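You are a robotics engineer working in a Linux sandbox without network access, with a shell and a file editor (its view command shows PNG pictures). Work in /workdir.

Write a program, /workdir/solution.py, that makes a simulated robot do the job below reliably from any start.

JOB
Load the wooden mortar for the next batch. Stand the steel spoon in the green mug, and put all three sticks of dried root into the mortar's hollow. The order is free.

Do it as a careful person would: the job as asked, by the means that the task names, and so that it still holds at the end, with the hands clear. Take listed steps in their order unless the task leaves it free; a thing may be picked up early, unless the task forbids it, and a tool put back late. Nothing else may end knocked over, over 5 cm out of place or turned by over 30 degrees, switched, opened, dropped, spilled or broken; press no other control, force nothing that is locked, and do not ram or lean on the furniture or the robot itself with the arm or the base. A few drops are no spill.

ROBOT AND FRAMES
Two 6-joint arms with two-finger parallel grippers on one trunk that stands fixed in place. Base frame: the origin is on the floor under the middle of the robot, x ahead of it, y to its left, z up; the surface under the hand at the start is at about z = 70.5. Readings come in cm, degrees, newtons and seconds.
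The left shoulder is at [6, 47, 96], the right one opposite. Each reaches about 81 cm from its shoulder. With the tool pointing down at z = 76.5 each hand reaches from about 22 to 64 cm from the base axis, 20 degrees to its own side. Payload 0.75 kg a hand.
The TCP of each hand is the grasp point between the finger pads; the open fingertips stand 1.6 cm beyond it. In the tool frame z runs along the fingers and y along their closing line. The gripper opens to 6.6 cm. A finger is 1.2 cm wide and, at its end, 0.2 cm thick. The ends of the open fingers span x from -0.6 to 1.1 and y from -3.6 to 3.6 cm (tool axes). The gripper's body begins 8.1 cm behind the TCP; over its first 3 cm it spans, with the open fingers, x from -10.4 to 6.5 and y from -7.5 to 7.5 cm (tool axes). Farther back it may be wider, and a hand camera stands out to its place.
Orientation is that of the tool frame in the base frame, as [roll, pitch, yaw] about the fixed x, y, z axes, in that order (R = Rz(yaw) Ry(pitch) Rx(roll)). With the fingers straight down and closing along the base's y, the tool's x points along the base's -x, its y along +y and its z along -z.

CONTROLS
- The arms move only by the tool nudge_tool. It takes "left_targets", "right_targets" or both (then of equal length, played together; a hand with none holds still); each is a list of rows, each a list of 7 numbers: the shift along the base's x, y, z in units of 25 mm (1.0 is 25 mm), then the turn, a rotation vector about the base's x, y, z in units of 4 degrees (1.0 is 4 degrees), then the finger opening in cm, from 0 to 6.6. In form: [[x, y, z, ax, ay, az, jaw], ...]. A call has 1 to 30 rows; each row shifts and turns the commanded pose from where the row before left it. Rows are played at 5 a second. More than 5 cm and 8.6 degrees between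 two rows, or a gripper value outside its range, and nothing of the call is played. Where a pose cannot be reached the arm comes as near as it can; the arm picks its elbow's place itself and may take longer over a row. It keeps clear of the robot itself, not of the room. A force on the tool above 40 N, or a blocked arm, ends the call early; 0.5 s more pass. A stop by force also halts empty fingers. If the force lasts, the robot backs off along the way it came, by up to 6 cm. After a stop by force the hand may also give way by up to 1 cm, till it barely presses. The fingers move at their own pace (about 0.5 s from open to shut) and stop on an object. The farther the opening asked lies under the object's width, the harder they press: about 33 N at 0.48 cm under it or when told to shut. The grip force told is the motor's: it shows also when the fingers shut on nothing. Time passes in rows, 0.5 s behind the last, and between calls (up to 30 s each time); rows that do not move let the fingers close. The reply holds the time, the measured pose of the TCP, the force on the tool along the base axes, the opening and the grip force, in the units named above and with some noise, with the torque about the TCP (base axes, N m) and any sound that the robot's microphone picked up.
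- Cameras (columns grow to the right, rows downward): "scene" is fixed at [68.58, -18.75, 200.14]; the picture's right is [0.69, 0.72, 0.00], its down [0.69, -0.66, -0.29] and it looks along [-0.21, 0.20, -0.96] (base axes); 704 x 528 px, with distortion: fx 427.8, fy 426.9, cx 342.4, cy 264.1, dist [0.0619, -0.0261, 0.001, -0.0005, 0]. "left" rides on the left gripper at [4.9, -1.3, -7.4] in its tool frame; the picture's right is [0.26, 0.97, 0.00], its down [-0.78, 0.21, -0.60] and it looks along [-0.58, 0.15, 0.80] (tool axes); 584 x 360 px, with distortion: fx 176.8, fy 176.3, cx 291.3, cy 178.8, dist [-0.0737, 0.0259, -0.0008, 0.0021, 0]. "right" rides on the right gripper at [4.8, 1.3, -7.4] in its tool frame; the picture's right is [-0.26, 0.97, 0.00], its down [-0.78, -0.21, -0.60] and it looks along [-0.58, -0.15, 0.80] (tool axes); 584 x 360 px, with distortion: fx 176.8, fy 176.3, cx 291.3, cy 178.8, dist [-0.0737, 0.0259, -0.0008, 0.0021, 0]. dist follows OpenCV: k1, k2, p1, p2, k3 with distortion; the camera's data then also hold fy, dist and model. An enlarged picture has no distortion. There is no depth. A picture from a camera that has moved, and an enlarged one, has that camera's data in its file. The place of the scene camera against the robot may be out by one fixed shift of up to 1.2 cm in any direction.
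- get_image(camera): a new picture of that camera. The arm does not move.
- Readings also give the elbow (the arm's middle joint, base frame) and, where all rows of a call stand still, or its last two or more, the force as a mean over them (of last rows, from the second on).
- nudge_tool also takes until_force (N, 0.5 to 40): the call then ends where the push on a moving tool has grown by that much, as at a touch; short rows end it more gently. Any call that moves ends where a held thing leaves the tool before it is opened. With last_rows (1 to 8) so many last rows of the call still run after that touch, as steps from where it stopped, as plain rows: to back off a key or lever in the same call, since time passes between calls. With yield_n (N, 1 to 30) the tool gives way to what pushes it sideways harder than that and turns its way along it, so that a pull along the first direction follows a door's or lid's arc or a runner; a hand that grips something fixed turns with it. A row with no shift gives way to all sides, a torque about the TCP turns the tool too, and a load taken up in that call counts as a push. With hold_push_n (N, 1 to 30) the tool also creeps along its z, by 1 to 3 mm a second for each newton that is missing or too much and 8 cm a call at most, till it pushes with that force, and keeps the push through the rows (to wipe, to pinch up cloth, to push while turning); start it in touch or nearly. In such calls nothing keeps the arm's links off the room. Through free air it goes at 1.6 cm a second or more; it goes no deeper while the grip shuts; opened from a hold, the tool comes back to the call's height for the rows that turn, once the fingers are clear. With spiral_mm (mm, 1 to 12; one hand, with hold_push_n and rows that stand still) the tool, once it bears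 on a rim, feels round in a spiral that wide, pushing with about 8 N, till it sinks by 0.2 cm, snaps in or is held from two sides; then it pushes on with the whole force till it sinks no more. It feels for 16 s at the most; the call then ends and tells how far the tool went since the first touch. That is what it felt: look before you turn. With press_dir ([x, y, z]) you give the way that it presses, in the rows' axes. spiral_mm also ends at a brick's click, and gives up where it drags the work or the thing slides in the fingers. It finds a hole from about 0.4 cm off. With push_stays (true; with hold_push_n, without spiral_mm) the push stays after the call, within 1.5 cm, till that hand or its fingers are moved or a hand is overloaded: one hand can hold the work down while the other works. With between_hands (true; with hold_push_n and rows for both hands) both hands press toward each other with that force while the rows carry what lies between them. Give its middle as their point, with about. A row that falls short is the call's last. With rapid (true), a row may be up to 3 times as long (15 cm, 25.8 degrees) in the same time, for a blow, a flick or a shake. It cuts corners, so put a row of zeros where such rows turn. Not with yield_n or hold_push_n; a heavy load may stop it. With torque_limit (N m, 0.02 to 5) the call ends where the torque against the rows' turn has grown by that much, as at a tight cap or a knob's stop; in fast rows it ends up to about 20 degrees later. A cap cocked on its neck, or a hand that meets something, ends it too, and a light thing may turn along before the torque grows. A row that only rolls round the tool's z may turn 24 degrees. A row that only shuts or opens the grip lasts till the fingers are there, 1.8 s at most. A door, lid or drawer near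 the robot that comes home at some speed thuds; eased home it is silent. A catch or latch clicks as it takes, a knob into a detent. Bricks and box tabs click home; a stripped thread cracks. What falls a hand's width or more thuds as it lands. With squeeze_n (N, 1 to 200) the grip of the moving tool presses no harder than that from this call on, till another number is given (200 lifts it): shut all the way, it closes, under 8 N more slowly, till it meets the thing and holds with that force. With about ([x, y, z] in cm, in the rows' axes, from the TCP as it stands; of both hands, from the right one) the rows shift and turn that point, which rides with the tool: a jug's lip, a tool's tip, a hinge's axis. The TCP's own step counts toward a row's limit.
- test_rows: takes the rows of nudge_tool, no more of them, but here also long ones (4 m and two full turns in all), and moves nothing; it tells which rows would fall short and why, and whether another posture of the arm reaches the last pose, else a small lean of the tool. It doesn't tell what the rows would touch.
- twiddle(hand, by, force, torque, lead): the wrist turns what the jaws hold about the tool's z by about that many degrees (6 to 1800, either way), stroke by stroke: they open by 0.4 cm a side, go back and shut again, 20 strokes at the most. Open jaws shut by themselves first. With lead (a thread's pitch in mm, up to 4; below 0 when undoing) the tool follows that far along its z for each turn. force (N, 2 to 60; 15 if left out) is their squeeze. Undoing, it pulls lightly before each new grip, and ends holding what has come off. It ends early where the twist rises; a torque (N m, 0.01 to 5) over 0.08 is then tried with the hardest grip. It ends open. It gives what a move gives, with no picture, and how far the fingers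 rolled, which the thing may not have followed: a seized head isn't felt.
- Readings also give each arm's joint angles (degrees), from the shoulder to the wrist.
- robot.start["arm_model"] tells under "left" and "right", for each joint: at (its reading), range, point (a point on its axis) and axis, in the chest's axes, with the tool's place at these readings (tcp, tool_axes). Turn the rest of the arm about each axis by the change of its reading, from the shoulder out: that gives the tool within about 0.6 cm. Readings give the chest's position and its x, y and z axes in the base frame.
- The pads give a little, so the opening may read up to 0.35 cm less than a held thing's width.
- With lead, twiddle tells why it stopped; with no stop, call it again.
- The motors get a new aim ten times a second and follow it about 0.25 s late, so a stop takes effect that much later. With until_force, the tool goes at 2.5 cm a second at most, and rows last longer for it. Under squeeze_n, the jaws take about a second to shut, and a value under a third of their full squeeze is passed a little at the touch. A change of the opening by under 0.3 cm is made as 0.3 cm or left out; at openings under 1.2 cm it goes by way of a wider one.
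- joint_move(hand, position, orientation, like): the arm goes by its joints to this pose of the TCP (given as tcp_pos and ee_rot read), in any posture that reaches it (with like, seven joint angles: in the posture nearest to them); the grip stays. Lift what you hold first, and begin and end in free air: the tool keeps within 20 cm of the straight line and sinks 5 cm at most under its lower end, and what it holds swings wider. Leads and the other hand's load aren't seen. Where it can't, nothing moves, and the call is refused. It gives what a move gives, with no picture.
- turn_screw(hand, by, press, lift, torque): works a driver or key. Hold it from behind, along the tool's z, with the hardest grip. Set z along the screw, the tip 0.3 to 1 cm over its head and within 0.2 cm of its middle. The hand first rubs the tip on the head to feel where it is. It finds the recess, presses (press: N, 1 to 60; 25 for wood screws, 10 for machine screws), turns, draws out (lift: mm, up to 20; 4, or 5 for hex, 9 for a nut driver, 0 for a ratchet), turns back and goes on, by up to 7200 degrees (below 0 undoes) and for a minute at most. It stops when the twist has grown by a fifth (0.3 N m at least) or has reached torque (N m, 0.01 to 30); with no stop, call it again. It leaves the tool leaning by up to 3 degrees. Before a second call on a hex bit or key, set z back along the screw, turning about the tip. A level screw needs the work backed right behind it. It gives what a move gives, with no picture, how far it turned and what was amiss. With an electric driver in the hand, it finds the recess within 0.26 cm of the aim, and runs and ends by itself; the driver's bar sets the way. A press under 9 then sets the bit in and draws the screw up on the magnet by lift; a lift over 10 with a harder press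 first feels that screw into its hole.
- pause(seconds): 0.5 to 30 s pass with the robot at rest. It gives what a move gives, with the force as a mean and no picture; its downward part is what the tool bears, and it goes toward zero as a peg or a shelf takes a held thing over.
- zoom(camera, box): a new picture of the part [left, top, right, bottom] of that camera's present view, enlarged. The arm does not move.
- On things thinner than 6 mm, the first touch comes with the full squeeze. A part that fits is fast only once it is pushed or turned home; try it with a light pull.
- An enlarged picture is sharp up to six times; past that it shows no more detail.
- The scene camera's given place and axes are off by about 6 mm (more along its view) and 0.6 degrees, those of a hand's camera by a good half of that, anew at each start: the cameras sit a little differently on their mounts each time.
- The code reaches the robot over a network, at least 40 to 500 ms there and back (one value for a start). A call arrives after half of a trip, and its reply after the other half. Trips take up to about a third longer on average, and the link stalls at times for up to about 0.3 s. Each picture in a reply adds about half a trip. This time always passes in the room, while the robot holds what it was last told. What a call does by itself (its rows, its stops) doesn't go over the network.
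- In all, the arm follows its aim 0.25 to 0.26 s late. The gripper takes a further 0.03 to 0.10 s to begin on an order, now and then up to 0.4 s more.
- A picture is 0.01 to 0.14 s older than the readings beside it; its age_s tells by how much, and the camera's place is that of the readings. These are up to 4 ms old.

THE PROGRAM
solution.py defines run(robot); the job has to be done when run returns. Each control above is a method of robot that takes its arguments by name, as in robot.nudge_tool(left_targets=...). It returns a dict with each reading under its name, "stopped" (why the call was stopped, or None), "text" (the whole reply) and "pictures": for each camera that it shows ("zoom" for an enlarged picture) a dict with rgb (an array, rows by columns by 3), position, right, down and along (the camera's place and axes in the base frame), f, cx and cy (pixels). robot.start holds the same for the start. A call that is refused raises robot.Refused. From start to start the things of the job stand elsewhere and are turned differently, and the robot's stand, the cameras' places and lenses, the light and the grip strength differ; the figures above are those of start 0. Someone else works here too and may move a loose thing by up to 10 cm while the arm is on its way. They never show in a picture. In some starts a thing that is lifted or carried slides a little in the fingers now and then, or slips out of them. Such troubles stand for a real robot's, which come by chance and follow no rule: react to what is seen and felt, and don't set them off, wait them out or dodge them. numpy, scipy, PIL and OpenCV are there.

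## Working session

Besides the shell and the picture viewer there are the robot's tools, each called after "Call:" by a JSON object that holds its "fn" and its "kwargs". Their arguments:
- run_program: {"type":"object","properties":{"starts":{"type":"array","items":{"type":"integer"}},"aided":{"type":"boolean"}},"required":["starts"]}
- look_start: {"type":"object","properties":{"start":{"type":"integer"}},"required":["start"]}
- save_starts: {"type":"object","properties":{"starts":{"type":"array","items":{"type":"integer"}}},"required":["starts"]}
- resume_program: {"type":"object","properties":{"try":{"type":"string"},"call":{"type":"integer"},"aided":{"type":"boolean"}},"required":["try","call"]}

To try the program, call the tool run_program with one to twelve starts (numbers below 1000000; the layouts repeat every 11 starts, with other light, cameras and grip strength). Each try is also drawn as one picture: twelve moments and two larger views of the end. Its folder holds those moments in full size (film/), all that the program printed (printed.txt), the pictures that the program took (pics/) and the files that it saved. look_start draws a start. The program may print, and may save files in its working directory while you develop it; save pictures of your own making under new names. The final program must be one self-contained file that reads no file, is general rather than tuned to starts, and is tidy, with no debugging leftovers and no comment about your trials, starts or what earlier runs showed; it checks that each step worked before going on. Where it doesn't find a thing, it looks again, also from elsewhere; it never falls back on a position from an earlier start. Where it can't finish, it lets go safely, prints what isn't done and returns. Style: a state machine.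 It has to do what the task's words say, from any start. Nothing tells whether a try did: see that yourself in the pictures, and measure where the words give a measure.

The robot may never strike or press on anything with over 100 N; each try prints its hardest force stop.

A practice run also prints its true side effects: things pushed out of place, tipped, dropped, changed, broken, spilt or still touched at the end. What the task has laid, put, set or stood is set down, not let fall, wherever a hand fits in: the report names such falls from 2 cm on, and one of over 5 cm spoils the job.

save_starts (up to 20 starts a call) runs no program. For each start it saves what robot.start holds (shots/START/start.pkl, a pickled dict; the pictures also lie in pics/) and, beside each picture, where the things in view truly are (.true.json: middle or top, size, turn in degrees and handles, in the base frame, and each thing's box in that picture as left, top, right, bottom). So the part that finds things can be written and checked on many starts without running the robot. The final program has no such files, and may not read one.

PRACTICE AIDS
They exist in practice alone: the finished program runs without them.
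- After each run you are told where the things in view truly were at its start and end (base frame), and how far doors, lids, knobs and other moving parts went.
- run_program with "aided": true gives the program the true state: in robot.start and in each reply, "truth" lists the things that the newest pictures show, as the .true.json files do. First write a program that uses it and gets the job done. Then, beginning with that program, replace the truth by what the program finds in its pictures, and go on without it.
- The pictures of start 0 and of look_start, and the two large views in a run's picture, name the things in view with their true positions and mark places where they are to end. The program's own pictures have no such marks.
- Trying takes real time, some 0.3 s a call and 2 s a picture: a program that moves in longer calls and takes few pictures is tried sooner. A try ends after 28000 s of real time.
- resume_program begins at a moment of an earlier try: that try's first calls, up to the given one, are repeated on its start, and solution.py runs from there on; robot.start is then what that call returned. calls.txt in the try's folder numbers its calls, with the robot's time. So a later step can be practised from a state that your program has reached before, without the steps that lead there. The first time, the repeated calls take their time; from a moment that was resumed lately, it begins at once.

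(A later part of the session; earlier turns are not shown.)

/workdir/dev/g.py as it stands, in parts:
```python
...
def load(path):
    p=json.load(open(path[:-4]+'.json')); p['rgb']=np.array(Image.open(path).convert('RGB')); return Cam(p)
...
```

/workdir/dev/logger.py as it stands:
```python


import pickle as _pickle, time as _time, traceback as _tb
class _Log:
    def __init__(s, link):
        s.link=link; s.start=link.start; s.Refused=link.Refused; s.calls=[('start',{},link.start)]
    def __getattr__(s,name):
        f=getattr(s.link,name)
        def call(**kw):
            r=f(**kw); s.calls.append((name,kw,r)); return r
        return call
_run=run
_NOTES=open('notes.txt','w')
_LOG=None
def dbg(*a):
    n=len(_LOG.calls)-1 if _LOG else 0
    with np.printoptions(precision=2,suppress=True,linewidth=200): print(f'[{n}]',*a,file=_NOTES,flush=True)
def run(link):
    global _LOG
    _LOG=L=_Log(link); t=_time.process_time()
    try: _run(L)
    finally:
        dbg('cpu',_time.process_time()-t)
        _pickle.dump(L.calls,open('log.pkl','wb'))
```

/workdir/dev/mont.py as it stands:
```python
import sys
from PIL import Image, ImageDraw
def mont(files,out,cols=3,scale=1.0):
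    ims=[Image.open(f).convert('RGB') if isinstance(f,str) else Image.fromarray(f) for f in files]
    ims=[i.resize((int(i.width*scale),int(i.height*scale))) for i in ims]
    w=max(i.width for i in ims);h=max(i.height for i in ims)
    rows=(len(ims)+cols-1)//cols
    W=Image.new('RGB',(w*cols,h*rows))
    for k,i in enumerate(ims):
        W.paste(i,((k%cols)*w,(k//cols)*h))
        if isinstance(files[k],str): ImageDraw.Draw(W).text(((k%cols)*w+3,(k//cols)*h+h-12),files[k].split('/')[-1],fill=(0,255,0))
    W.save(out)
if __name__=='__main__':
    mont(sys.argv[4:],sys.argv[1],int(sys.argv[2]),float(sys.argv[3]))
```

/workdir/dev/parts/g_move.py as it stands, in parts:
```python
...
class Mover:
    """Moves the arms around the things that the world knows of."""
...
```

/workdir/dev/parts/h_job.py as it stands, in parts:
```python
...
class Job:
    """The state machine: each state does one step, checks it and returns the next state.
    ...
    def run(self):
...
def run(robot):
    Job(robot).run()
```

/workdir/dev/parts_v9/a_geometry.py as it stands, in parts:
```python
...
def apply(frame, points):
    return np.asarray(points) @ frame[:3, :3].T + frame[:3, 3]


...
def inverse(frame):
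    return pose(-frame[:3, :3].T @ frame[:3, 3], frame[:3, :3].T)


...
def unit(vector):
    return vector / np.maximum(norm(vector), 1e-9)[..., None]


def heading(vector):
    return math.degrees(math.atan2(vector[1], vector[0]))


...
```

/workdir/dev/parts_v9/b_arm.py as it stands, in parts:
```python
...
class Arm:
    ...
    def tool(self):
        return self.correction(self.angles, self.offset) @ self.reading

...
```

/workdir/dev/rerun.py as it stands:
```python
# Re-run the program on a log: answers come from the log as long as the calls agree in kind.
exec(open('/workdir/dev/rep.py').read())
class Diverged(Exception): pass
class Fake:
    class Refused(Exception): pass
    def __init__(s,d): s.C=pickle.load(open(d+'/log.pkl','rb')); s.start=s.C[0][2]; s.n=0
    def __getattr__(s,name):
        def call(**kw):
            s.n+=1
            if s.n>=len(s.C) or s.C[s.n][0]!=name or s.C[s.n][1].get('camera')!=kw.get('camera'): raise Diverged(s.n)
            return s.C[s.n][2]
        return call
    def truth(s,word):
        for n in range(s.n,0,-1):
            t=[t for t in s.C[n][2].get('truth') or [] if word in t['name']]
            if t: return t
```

View /workdir/v/a.png

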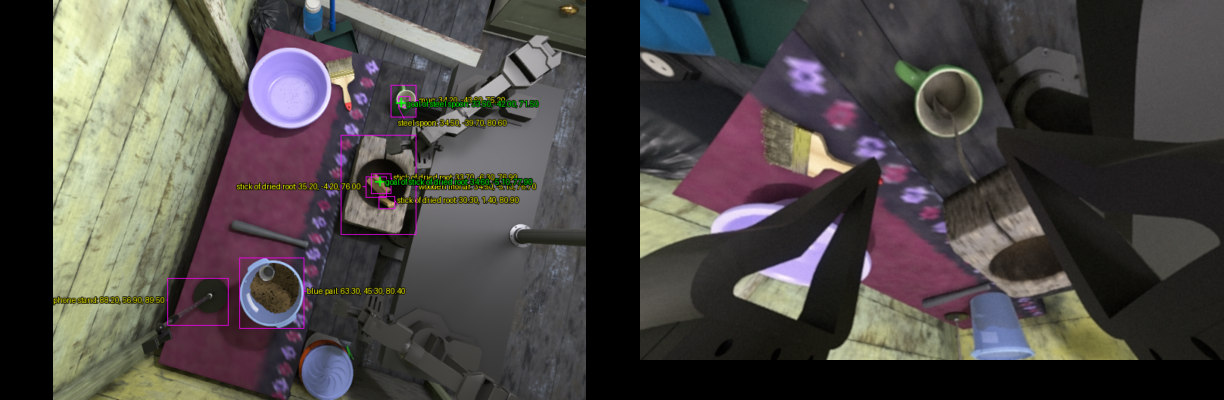

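```bash
cd /workdir; cat > dev/grab2.py <<'E'
# true place of the spoon against the model's, above the mug (model: calibrated tool and nominal hold)
exec(open('/workdir/dev/rerun.py').read())
def dbg(*a): pass
class Stop(Exception): pass
out=[]
def spy(self,arm,goal,step):
    if arm.load and isinstance(arm.load[0],Spoon) and goal[2,3]>86:
        s=L.truth('spoon')[0]; m=L.truth('mug')[0]; F=arm.tool@inverse(arm.load[1]); off=self.world.mug[:3,3]-[*m['centre'][:2],80]
        c=np.array(s['centre'])+off; h=np.array(s['handles'][0])+off
        T=arm.tool; loc=lambda p:apply(inverse(T),p)
        axt=unit(c-h)@T[:3,:3]; axm=F[:3,0]@T[:3,:3]
        print(d[5:],'w',arm.width,'centre true-model',(loc(c)-loc(F[:3,3])).round(1),'axis pitch true %.0f model %.0f side %.2f'%(heading(axt[[0,2]]),heading(axm[[0,2]]),axt[1]),'d %.0f'%(heading(axt[[0,2]])-heading(axm[[0,2]])),'tilt',s['tilt'],flush=True)
        raise Stop
    return orig(self,arm,goal,step)
orig=Mover.descend; Mover.descend=spy
for d in sys.argv[1:]:
    L=Fake(d)
    try: Job(L).run()
    except Diverged as e: print(d,'diverged',e,len(L.C))
    except Stop: pass
E
(python3 -u dev/grab2.py runs/011_start4* runs/012_start4* runs/012_start5[0-6] > /tmp/g1.txt 2>&1 &  python3 -u dev/grab2.py runs/013_start6[124] runs/014_* > /tmp/g2.txt 2>&1; wait); cat /tmp/g1.txt /tmp/g2.txt | cut -c1-150
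```

```text
011_start40 w 0.75 centre true-model [-0.5  1.5  0.7] axis pitch true 18 model 18 side -0.04 d -0 tilt 72
011_start41 w 0.17 centre true-model [ 1.2 -0.9 -1.7] axis pitch true 27 model 24 side -0.15 d 3 tilt 96
011_start42 w 0.76 centre true-model [ 0.6  0.4 -2. ] axis pitch true 17 model 14 side -0.03 d 3 tilt 79
011_start43 w 0.78 centre true-model [-0.8  0.5  1.6] axis pitch true 19 model 16 side -0.02 d 3 tilt 74
011_start44 w 0.78 centre true-model [-1.2  0.3  1.7] axis pitch true 17 model 16 side -0.01 d 1 tilt 73
012_start45 w 0.72 centre true-model [-1.1 -0.8  1.3] axis pitch true 19 model 16 side -0.03 d 2 tilt 74
012_start46 w 0.74 centre true-model [ 0.4  1.  -0.7] axis pitch true 8 model 9 side -0.06 d -1 tilt 74
012_start47 w 0.71 centre true-model [-1.3  1.   0.8] axis pitch true 33 model 32 side -0.07 d 1 tilt 73
012_start48 w 0.16 centre true-model [ 0.7  0.3 -0.7] axis pitch true 33 model 8 side -0.13 d 25 tilt 94
012_start49 w 0.76 centre true-model [-1.7 -1.   1.3] axis pitch true 25 model 24 side -0.06 d 1 tilt 73
012_start50 w 0.73 centre true-model [-0.1  1.4 -0.1] axis pitch true 9 model 9 side -0.08 d -0 tilt 73
012_start51 w 0.75 centre true-model [-0.2  1.4  0.2] axis pitch true 18 model 20 side -0.06 d -2 tilt 69
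012_start52 w 0.78 centre true-model [ 1.3 -0.7 -1.1] axis pitch true 25 model 24 side -0.02 d 1 tilt 75
012_start53 w 0.76 centre true-model [-1.2 -0.3  1.4] axis pitch true 18 model 18 side -0.03 d 0 tilt 72
012_start54 w 0.74 centre true-model [-1.1  0.1  1.6] axis pitch true 18 model 16 side -0.05 d 2 tilt 74
012_start55 w 0.76 centre true-model [-1.3  0.3  1.8] axis pitch true 18 model 17 side -0.02 d 1 tilt 74
012_start56 w 0.75 centre true-model [-1.2 -0.7  1.5] axis pitch true 17 model 17 side -0.02 d 1 tilt 74
013_start61 w 0.73 centre true-model [-0.2  1.6  0.3] axis pitch true 9 model 9 side -0.05 d 1 tilt 74
013_start62 w 0.74 centre true-model [-0.2  1.2  0.4] axis pitch true 17 model 17 side -0.05 d -0 tilt 74
013_start64 w 0.78 centre true-model [-1.5 -0.4  1.7] axis pitch true 17 model 17 side -0.03 d 1 tilt 73
014_start65 w 0.17 centre true-model [-1.5  0.2  2.5] axis pitch true 37 model 16 side -0.15 d 20 tilt 96
014_start66 w 0.73 centre true-model [-1.3  0.1  1.6] axis pitch true 17 model 16 side -0.05 d 1 tilt 73
014_start67 w 0.75 centre true-model [-1.3 -0.7  1.7] axis pitch true 16 model 16 side -0.06 d 0 tilt 75
014_start68 w 0.74 centre true-model [ 0.5  1.6 -0.9] axis pitch true 9 model 9 side -0.03 d -0 tilt 73
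014_start69 w 0.72 centre true-model [-1.   1.1  0.8] axis pitch true 31 model 32 side -0.09 d -1 tilt 73
014_start70 w 0.73 centre true-model [ 0.8  0.8 -1.4] axis pitch true 9 model 8 side -0.02 d 1 tilt 74
014_start71 w 0.79 centre true-model [-1.6 -0.9  1.7] axis pitch true 25 model 24 side 0.01 d 1 tilt 74
014_start72 w 0.77 centre true-model [-0.1  1.8  0.6] axis pitch true 9 model 9 side -0.04 d 0 tilt 72
014_start73 w 0.76 centre true-model [-0.4  1.4  0.2] axis pitch true 18 model 18 side -0.07 d 0 tilt 73
014_start74 w 0.78 centre true-model [ 1.1 -0.9 -1. ] axis pitch true 25 model 24 side -0.02 d 1 tilt 74
```

```bash
cd /workdir; python3 - <<'E'
exec(open('/workdir/dev/rep.py').read())
C=pickle.load(open('/workdir/runs/014_start65/log.pkl','rb'))
for n in (98,99,100):
    r=C[n][2]; print(n,C[n][0],r['left_tcp_pos'],r['left_ee_rot'],r['left_ft_force'],r['left_joint angles'],r['right_tcp_pos'])
print(np.array(C[99][1]['left_targets']).round(2))
C=pickle.load(open('/workdir/runs/013_start58/log.pkl','rb'))
im=C[79][2]['pictures']['left']['rgb']; print(im[60:100:8,322:342:4].reshape(-1,3).tolist())
E
```

```text
98 nudge_tool [34.7, -2.82, 85.71] [-179.3, -2.9, 141.1] [-2.5, 3.7, -8.7] [59.5, 57.0, 0.0, 36.2, 1.7, 89.3, 20.5] [38.1, -46.47, 108.32]
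99 nudge_tool [36.28, -1.88, 85.34] [-179.0, -1.8, 147.1] [-10.2, 16.7, -3.7] [57.7, 55.3, 0.0, 40.1, 1.7, 85.8, 24.6] [38.1, -46.44, 108.31]
100 pause [36.28, -1.89, 85.37] [-179.0, -1.8, 147.1] [-9.2, 15.1, -2.7] [57.7, 55.3, 0.0, 40.1, 1.7, 85.9, 24.6] [38.1, -46.44, 108.31]
[[-0.01 -0.    0.01  0.    0.01 -0.02  6.6 ]
 [ 0.65  0.44 -0.35 -0.17 -0.05  1.66  6.6 ]
 [ 0.    0.    0.   -0.    0.   -0.    6.6 ]]
[[64, 59, 61], [140, 118, 89], [224, 204, 152], [226, 212, 161], [227, 218, 168], [89, 73, 54], [223, 202, 151], [225, 215, 166], [227, 220, 172], [223, 212, 166], [227, 217, 168], [223, 217, 170], [228, 223, 177], [229, 220, 169], [227, 213, 161], [227, 219, 173], [224, 218, 174], [224, 214, 163], [224, 213, 160], [216, 191, 135], [225, 218, 173], [226, 216, 166], [224, 208, 155], [179, 154, 100], [59, 49, 34]]
```

```bash
cd /workdir; ls; ls dev dev/parts runs 2>/dev/null | head -120; wc -l dev/parts/*; cat build.sh
```

```text
__pycache__
build.sh
dev
pics
runs
shots
solution.py
start0
v
dev:
bsab.sh
cache.py
cal.pkl
f0.py
g.py
grab.py
grab2.py
kin0.py
l1.py
l2.py
logger.py
mont.py
mv.py
n.sh
p0.py
parts
parts_v9
pics.py
rep.py
rerun.py
s.sh
sabotage.py
sfm.py
sfm2.py
sfm3.py
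sl3.py
slide.py
slide2.py
t1.py
t2.py
t3.py
t4.py
t5.py
t6.py
t_data.py
tr.py
vp.py

dev/parts:
a_geometry.py
b_arm.py
c_view.py
d_find.py
e_world.py
f_plan.py
g_move.py
h_job.py

runs:
002_start0
003_start0
003_start1
003_start14
004_start6
004_start8
005_start6
005_start8
006_start22
006_start23
006_start24
006_start25
006_start26
006_start27
006_start28
006_start29
006_start30
006_start31
006_start32
006_start33
007_start34
007_start35
008_start34
008_start35
008_start36
008_start37
008_start38
008_start39
009_start35
009_start36
009_start37
009_start38
009_start39
010_start34
010_start35
010_start38
010_start39
011_start34
011_start40
011_start41
011_start42
011_start43
011_start44
012_start45
012_start46
012_start47
012_start48
012_start49
012_start50
012_start51
012_start52
012_start53
012_start54
012_start55
012_start56
013_start57
013_start58
013_start59
013_start60
013_start61
013_start62
013_start63
013_start64
014_start65
014_start66
014_start67
014_start68
014_start69
014_start70
014_start71
   93 dev/parts/a_geometry.py
  158 dev/parts/b_arm.py
  187 dev/parts/c_view.py
  349 dev/parts/d_find.py
  273 dev/parts/e_world.py
   91 dev/parts/f_plan.py
  133 dev/parts/g_move.py
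  243 dev/parts/h_job.py
 1527 total
#!/bin/bash
cd /workdir; cat dev/parts/*.py dev/logger.py > solution.py; python3 -m py_compile solution.py && wc -l solution.py
```

```bash
cd /workdir; cat dev/parts/a_geometry.py dev/parts/b_arm.py dev/parts/c_view.py
```

```text
"""Stand the spoon in the mug and lay the three sticks of root into the mortar's hollow.

Lengths are in cm, angles in degrees, poses are 4 x 4 matrices in the robot's base frame.
"""
import copy
import functools
import heapq
import itertools
import math
from dataclasses import dataclass

import cv2
import numpy as np
from scipy import ndimage
from scipy.optimize import linear_sum_assignment
from scipy.spatial.transform import Rotation

TABLE = 70.5
OPEN = 6.6
UP = np.array([0.0, 0.0, 1.0])
DOWN = np.diag([-1.0, 1.0, -1.0])


class Trouble(Exception):
    """A step did not work; the state machine decides how to go on."""


# ---------------------------------------------------------------------------------- geometry

def rot(axis, angle):
    """Rotation about the x (0), y (1) or z (2) axis."""
    c, s = math.cos(math.radians(angle)), math.sin(math.radians(angle))
    i, j = (axis + 1) % 3, (axis + 2) % 3
    turn = np.eye(3)
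    turn[i, i], turn[i, j], turn[j, i], turn[j, j] = c, -s, s, c
    return turn


def turn_of(vector):
    return Rotation.from_rotvec(vector, degrees=True).as_matrix()


def vector_of(turn):
    return Rotation.from_matrix(turn).as_rotvec(degrees=True)


def pose(position=(0, 0, 0), turn=np.eye(3)):
    result = np.eye(4)
    result[:3, :3], result[:3, 3] = turn, position
    return result


def apply(frame, points):
    return np.asarray(points) @ frame[:3, :3].T + frame[:3, 3]


def spread_out(frames, points):
    """The points as placed by each of many poses."""
    return points @ frames[:, :3, :3].transpose(0, 2, 1) + frames[:, None, :3, 3]


def inverse(frame):
    return pose(-frame[:3, :3].T @ frame[:3, 3], frame[:3, :3].T)


def shifted(frame, by):
    return pose(frame[:3, 3] + by, frame[:3, :3])


def difference(start, end):
    """Shift and rotation vector, in the base axes, that lead from one pose to another."""
    return end[:3, 3] - start[:3, 3], vector_of(end[:3, :3] @ start[:3, :3].T)


def moved(frame, shift, turn):
    return pose(frame[:3, 3] + shift, turn_of(turn) @ frame[:3, :3])


def norm(vector):
    return np.sqrt(np.einsum("...i,...i", vector, vector))


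def unit(vector):
    return vector / np.maximum(norm(vector), 1e-9)[..., None]


def heading(vector):
    return math.degrees(math.atan2(vector[1], vector[0]))


def hand_turn(yaw, pitch=0.0, roll=0.0):
    """Fingers down and facing yaw, then swung forward by pitch and to the left by roll."""
    return rot(2, yaw) @ rot(0, roll) @ rot(1, -pitch) @ DOWN


# -------------------------------------------------------------------------------------- arms

LAST_LINK_TO_TOOL = np.array([[0.0, 0.0, 1.0], [0.0, 1.0, 0.0], [-1.0, 0.0, 0.0]])
ELBOW_KINK = 11.22
LEAST_WRIST_BEND = 14.0
FRICTION = np.array([0.12, 0.9, 0.35, 0.1, 0.15, 0.1])  # how far each joint trails its command


class Arm:
    """Kinematics and state of one arm. Its true joint angles are the readings plus offset."""

    def __init__(self, name, start):
        model = start["arm_model"][name]
        points = np.array(model["point"])
        self.name = name
        self.sign = 1.0 if name == "right" else -1.0
        self.shoulder = points[1] + np.round(start["chest position"], 1)
        self.upper, self.fore = norm(points[3] - points[1]), norm(points[5] - points[3])
        self.hand = norm(np.array(model["tcp"]) - points[5])
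        self.low, self.high = np.delete(np.array(model["range"]), 2, axis=0).T + [[7.0], [-7.0]]
        self.low[4] = LEAST_WRIST_BEND
        self.offset = np.zeros(6)
        self.mount = np.eye(4)
        self.white = np.ones(3, np.float32)
        self.slack = np.zeros(6)
        self.jaw = OPEN
        self.load = self.view = None
        self.update(start)
        self.aim = self.reading

    def update(self, reply):
        name = self.name
        self.reading = pose(reply[name + "_tcp_pos"],
                            Rotation.from_euler("xyz", reply[name + "_ee_rot"], degrees=True).as_matrix())
        self.angles = np.delete(np.array(reply[name + "_joint angles"], float), 2)
        self.width = reply[name + "_grip_width"]
        self.force = np.array(reply[name + "_ft_force"])

    def chain(self, q):
        """Elbow, wrist and tool pose at the joint angles q."""
        waist = rot(2, self.sign * q[0])
        elbow = self.shoulder + (waist @ rot(1, q[1] + ELBOW_KINK - 90))[:, 0] * self.upper
        forearm = waist @ rot(1, q[1] + q[2] - 90)
        wrist = elbow + forearm[:, 0] * self.fore
        tool = forearm @ rot(0, self.sign * q[3]) @ rot(1, q[4]) @ rot(0, self.sign * q[5]) @ LAST_LINK_TO_TOOL
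        return elbow, wrist, pose(wrist + tool[:, 2] * self.hand, tool)

    def forward(self, q):
        return self.chain(q)[2]

    def solve(self, tool, spare=0.6):
        """Joint angles for a tool pose with elbow up and wrist bent down, or None."""
        wrist = tool[:3, 3] - tool[:3, 2] * self.hand - self.shoulder
        reach, a, b = math.sqrt(wrist @ wrist), self.upper, self.fore
        if not 18.0 < reach < a + b - spare:
            return None
        waist = heading(wrist)
        rise = math.degrees(math.asin(wrist[2] / reach) + math.acos((a * a + reach**2 - b * b) / (2 * a * reach)))
        shoulder = 90 - ELBOW_KINK - rise
        elbow = 180 + ELBOW_KINK - math.degrees(math.acos((a * a + b * b - reach**2) / (2 * a * b)))
        rest = (rot(2, waist) @ rot(1, shoulder + elbow - 90)).T @ tool[:3, :3] @ LAST_LINK_TO_TOOL.T
        bend = math.degrees(math.acos(min(1.0, max(-1.0, rest[0, 0]))))
        q = np.array([self.sign * waist, shoulder, elbow, self.sign * heading((-rest[2, 0], rest[1, 0])),
                      bend, self.sign * heading((rest[0, 2], rest[0, 1]))])
        return q if (q > self.low).all() and (q < self.high).all() and abs(q[3]) < 100 else None

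    def correction(self, angles, offset):
        """What carries a pose as read at these joint readings to where it truly is."""
        return self.forward(angles + offset) @ inverse(self.forward(angles))

    @property
    def q(self):
        return self.angles + self.offset

    @property
    def tool(self):
        return self.correction(self.angles, self.offset) @ self.reading

    def aims(self, path):
        """Commanded poses that draw the arm along a path of true joint angles against its friction."""
        lead = difference(self.correction(self.angles, self.slack) @ self.reading, self.aim)
        result = []
        for before, q in zip([self.q, *path], path):
            self.slack = np.clip(self.slack + 6.0 * (q - before), -FRICTION, FRICTION)
            result.append(moved(self.forward(q - self.offset + self.slack), *lead))
        return result

    def line(self, q, goal, step):
        """Joint angles along a straight move of the tool from the posture q, or None."""
        start = self.forward(q)
        shift, turn = difference(start, goal)
        count = max(1, math.ceil(max(norm(shift) / step, norm(turn) / (2.5 * step))))
        path = []
        for k in range(1, count + 1):
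            path.append(self.solve(moved(start, shift * k / count, turn * k / count), spare=0.1))
            if path[-1] is None or np.abs(path[-1] - q).max() > 60:
                return None
            q = path[-1]
        return path

    def sweep(self, q, goal, step):
        """Joint angles along a move that is straight in the joints."""
        far = norm(self.forward(goal)[:3, 3] - self.forward(q)[:3, 3])
        count = max(1, math.ceil(max(far / step, np.abs(goal - q).max() / (2.0 * step))))
        return [q + (goal - q) * k / count for k in range(1, count + 1)]


class Robot:
    """The controls, with the arms' commanded and measured poses kept up to date."""

    def __init__(self, link):
        self.link = link
        self.left, self.right = Arm("left", link.start), Arm("right", link.start)
        self.arms = (self.left, self.right)

    def other(self, arm):
        return self.left if arm is self.right else self.right

    def note(self, reply):
        for arm in self.arms:
            arm.update(reply)
        return reply

    def play(self, aims, **options):
        """Lead each arm through its list of (commanded pose, opening); return why it stopped, if it did."""
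        rows = {}
        for arm, steps in aims.items():
            rows[arm] = []
            for aim, jaw in steps:
                shift, turn = difference(arm.aim, aim)
                parts = max(1, math.ceil(max(norm(shift) / 4.5, norm(turn) / 8.0)))
                rows[arm] += [[*map(float, shift / parts / 2.5), *map(float, turn / parts / 4.0), float(jaw)]] * parts
                arm.aim, arm.jaw = aim, jaw
        count = max(map(len, rows.values()))
        for arm in rows:
            rows[arm] += [[0.0] * 6 + [float(arm.jaw)]] * (count - len(rows[arm]))
        for first in range(0, count, 30):
            targets = {arm.name + "_targets": rows[arm][first:first + 30] for arm in rows}
            reply = self.note(self.link.nudge_tool(**targets, **options))
            if reply["stopped"]:
                for arm in rows:
                    arm.aim, arm.slack = arm.reading, np.zeros(6)
                return str(reply["stopped"])
        return None

    def follow(self, paths, jaw=None, **options):
        """Follow paths of true joint angles."""
        return self.play({arm: [(aim, arm.jaw if jaw is None else jaw) for aim in arm.aims(path)]
                          for arm, path in paths.items()}, **options)

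    def pause(self, seconds):
        self.note(self.link.pause(seconds=seconds))

    def picture(self, arm):
        arm.view = View(self.link.get_image(camera=arm.name)["pictures"][arm.name], arm)
        return arm.view


# ----------------------------------------------------------------------------------- cameras

# Cross sections of a finger in the tool's axes: z, lowest and highest x, inner and outer y beyond half the opening.
FINGER_SECTIONS = np.array([(1.6, -0.3, 1.0, 0.0, 0.25), (-3.6, -2.0, 2.0, 0.5, 2.1), (-5.2, -2.75, 2.75, 0.6, 2.55),
                            (-7.8, -2.0, 2.0, 0.6, 2.7)])
FINGER = np.array([[(x, y, z) for x in (low, high) for y in (inner, outer)] for z, low, high, inner, outer in FINGER_SECTIONS])
FINGERTIP_EDGE = np.array([(1.47, 1.58, -1.5), (0.92, 0.0, 1.6), (-0.11, 0.0, 1.6), (-1.2, 0.3, -1.5)])
FINGERTIP = np.array([0.4, 0.0, 1.0])


class View:
    """One picture of a hand camera, with the camera's pose corrected by the arm's calibration."""

    def __init__(self, picture, arm):
        self.rgb = np.ascontiguousarray(picture["rgb"], dtype=np.uint8)
        self.size = self.rgb.shape[1::-1]
        self.focal = np.array([picture["f"], picture.get("fy", picture["f"])], float)
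        self.centre = np.array([picture["cx"], picture["cy"]], float)
        self.distortion = np.array(picture.get("dist", np.zeros(5)), float)
        u, _, vt = np.linalg.svd(np.array([picture["right"], picture["down"], picture["along"]], float).T)
        self.reading = pose(picture["position"], u @ vt)
        self.arm, self.angles = arm, arm.angles
        self.tool, self.width, self.load = inverse(self.reading) @ arm.reading, arm.width, arm.load
        self.edge_maps = {}
        self.place()

    def placed(self, offset, mount):
        return self.arm.correction(self.angles, offset) @ self.reading @ mount

    def place(self):
        self.frame = self.placed(self.arm.offset, self.arm.mount)
        self.free = self.beside_hand(self.width, self.load)
        self.eye = self.frame[:3, 3]

    def pixels(self, local):
        """Pixel positions of points given in the camera's axes."""
        depth = np.maximum(local[..., 2], 1e-3)
        x, y = np.clip(local[..., 0] / depth, -6, 6), np.clip(local[..., 1] / depth, -6, 6)
        k1, k2, p1, p2, k3 = self.distortion
        r2 = np.minimum(x * x + y * y, 5.0)
        gain = 1 + r2 * (k1 + r2 * (k2 + r2 * k3))
        return np.stack([x * gain + 2 * p1 * x * y + p2 * (r2 + 2 * x * x),
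                         y * gain + 2 * p2 * x * y + p1 * (r2 + 2 * y * y)], -1) * self.focal + self.centre

    def project(self, points):
        local = (points - self.eye) @ self.frame[:3, :3]
        return np.where(local[..., 2:] > 1.0, self.pixels(local), -1000.0)

    def directions(self, pixels):
        """Lines of sight of pixels in the camera's axes, with a depth of 1."""
        matrix = np.array([[self.focal[0], 0, self.centre[0]], [0, self.focal[1], self.centre[1]], [0, 0, 1]])
        flat = cv2.undistortPointsIter(np.asarray(pixels, float).reshape(-1, 1, 2), matrix, self.distortion,
                                       None, None, (3, 40, 1e-6)).reshape(-1, 2)
        return np.column_stack([flat, np.ones(len(flat))])

    def edges(self, blur):
        if blur not in self.edge_maps:
            found = edges(self.rgb, self.free)
            self.edge_maps[blur] = cv2.GaussianBlur(np.dstack([found.real, found.imag]).astype(np.float32), (0, 0), blur)
        return self.edge_maps[blur]

    def unmasked(self):
        """A copy in which the fingers, and what is in front of them, count as well."""
        view = copy.copy(self)
        view.free, view.edge_maps = np.ones_like(self.free), {}
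        return view

    def beside_hand(self, width, load):
        """Mask of the pixels that the fingers and their load leave free."""
        parts = [(FINGER[k:k + 2].reshape(-1, 3) + [0, width / 2, 0]) * [1, side, 1]
                 for side in (-1, 1) for k in range(len(FINGER) - 1)]
        if load:
            parts.append(apply(inverse(load[1]), np.vstack([load[0].points * [1.1, 1.2, side] for side in (-1, 1)])))
        mask = np.ones(self.size[::-1], np.uint8)
        for corners in parts:
            grown = (corners[:, None] + 0.25 * np.vstack([np.eye(3), -np.eye(3)])).reshape(-1, 3)
            cv2.fillConvexPoly(mask, cv2.convexHull(self.pixels_of_hand(grown).astype(np.int32)), 0)
        return mask

    def pixels_of_hand(self, points):
        """Pixel positions of points given in the tool's axes."""
        return self.pixels(apply(inverse(self.arm.mount) @ self.tool, points))

    def colours(self):
        """The picture with its colour cast taken out. Glare that is yellow all the same gets back its lost warmth."""
        rgb = self.rgb * self.arm.white
        yellow = (self.rgb[..., :2].min(-1) > 240) & (rgb[..., 2] < 0.97 * rgb[..., 1])
        rgb[yellow] = rgb[yellow][:, 1:2] * np.array([1.2, 1.05, 0.8], np.float32)
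        return rgb


def keypoints(view):
    grey = cv2.createCLAHE(2.0, (6, 4)).apply(cv2.cvtColor(view.rgb, cv2.COLOR_RGB2GRAY))
    mask = cv2.erode(view.free, np.ones((9, 9), np.uint8))
    points, looks = cv2.SIFT_create(1200, contrastThreshold=0.012, enable_precise_upscale=True).detectAndCompute(grey, mask)
    if len(points) < 20:
        return None
    return view.directions([point.pt for point in points]), np.sqrt(looks / looks.sum(1, keepdims=True))


def matches(first, second):
    """Lines of sight in two pictures that show the same points."""
    similar = first[1] @ second[1].T
    best = np.argpartition(-similar, 1, axis=1)[:, :2]
    distance = np.sqrt(np.maximum(2 - 2 * np.take_along_axis(similar, best, 1), 0))
    good = distance[:, 0] < 0.75 * distance[:, 1]
    a, b = first[0][good], second[0][best[good, 0]]
    if len(a) < 15:
        return None
    _, inliers = cv2.findEssentialMat(a[:, :2].copy(), b[:, :2].copy(), np.eye(3), cv2.RANSAC, 0.999, 0.006)
    if inliers is None or inliers.sum() < 12:
        return None
    keep = np.flatnonzero(inliers)
    keep = keep[np.linspace(0, len(keep) - 1, min(len(keep), 120)).astype(int)]
    return unit(a[keep]), unit(b[keep])


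def fingertips(views):
    """Where the camera that took the pictures sees the middle between its fingertips, in its own axes."""
    view = views[0].unmasked()
    view.rgb = 100 + np.max([each.rgb for each in views], axis=0) / 8
    view.frame, view.eye = np.eye(4), np.zeros(3)
    outline = Outline([(FINGERTIP_EDGE + [0, view.width / 2, 0]) * [1, side, 1] for side in (-1, 1)], 0.25)
    fits = [fit_outline(outline, view.tool @ pose((x, y, 0)), [view], (0.2, 0.2, 0.3, 0, 0, 0))
            for x in (-0.5, 0.0, 0.5) for y in (-0.5, 0.0, 0.5)]
    return apply(max(fits, key=lambda fit: fit[0])[1], FINGERTIP)


def calibrate(arms, views):
    """Find the joints' offsets and the cameras' mounts under which the pictures agree.

    Lines of sight of the same point have to meet, those of the table have to meet at its height,
    and the fingertips have to be where they are seen.
    Returns the share of the matches that agree in the end.
    """
    found = [keypoints(view) for view in views]
    pairs = [(i, j, matches(found[i], found[j])) for i, j in itertools.combinations(range(len(views)), 2)
             if found[i] and found[j]]
    pairs = [pair for pair in pairs if pair[2]]
    if len(pairs) < len(views):
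        return 0.0
    first, second = (np.concatenate([[pair[k]] * len(pair[2][0]) for pair in pairs]) for k in (0, 1))
    sight = [np.vstack([pair[2][k] for pair in pairs]) for k in (0, 1)]
    own = {arm: [view for view in views if view.arm is arm] for arm in arms}
    tips = {arm: (fingertips(own[arm]), apply(own[arm][0].tool, FINGERTIP)) for arm in arms}
    spread = np.tile([1.5, 0.4, 0.4, 3.0, 2.0, 2.0, 0.35, 0.35, 0.35, 0.3, 0.3, 0.3], len(arms))

    def unpack(x):
        return {arm: (part[:6], pose(part[6:9], turn_of(part[9:])))
                for arm, part in zip(arms, (x * spread).reshape(-1, 12))}

    def meet(x):
        """Angle by which each two lines of sight miss, where they meet, and how sharp its height is."""
        guess = unpack(x)
        frames = np.array([view.placed(*guess[view.arm]) for view in views])
        a, b = (np.einsum("nij,nj->ni", frames[k, :3, :3], rays) for k, rays in zip((first, second), sight))
        base = frames[second, :3, 3] - frames[first, :3, 3]
        across_a, across_b = np.cross(base, a), np.cross(base, b)
        miss = (across_a * b).sum(1) / np.sqrt((across_a**2 + across_b**2).sum(1) + 1e-6)
        normal = np.cross(a, b)
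        sine = np.maximum(norm(normal), 1e-4)
        far = (across_b * normal).sum(1) / sine**2
        return miss, frames[first, :3, 3] + a * far[:, None], np.abs(far * a[:, 2]) / sine + 1.0

    def residuals(x, weight, on_table):
        miss, point, blur = meet(x)
        astray = [(apply(mount, tips[arm][0]) - tips[arm][1]) * [30, 30, 12] for arm, (_, mount) in unpack(x).items()]
        return np.concatenate([miss * weight, (point[:, 2] - TABLE) / blur * on_table, *astray, x])

    x = np.zeros(len(spread))
    for tolerance, band in ((0.03, 0), (0.012, 0), (0.006, 0), (0.003, 0), (0.003, 2.0), (0.002, 1.0),
                            (0.002, 0.5), (0.002, 0.3), (0.002, 0.3), (0.002, 0.3)):
        miss, point, blur = meet(x)
        weight = 120.0 / (1 + (miss / tolerance)**2)
        height = point[:, 2] - TABLE
        near = (blur < 200) & (np.abs(height) < 3) & (point[:, 0] > 25) & (point[:, 0] < 90) & (np.abs(point[:, 1]) < 60)
        on_table = weight * near / (1 + (height / band)**2) if band else 0.0
        now = residuals(x, weight, on_table)
        slopes = np.column_stack([(residuals(x + 1e-3 * step, weight, on_table) - now) / 1e-3 for step in np.eye(len(x))])
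        x = x - np.linalg.solve(slopes.T @ slopes, slopes.T @ now)
    for arm, (offset, mount) in unpack(x).items():
        arm.offset, arm.mount = offset, mount
    for view in views:
        view.place()
    return float(np.mean(np.abs(meet(x)[0]) < 0.004))
```

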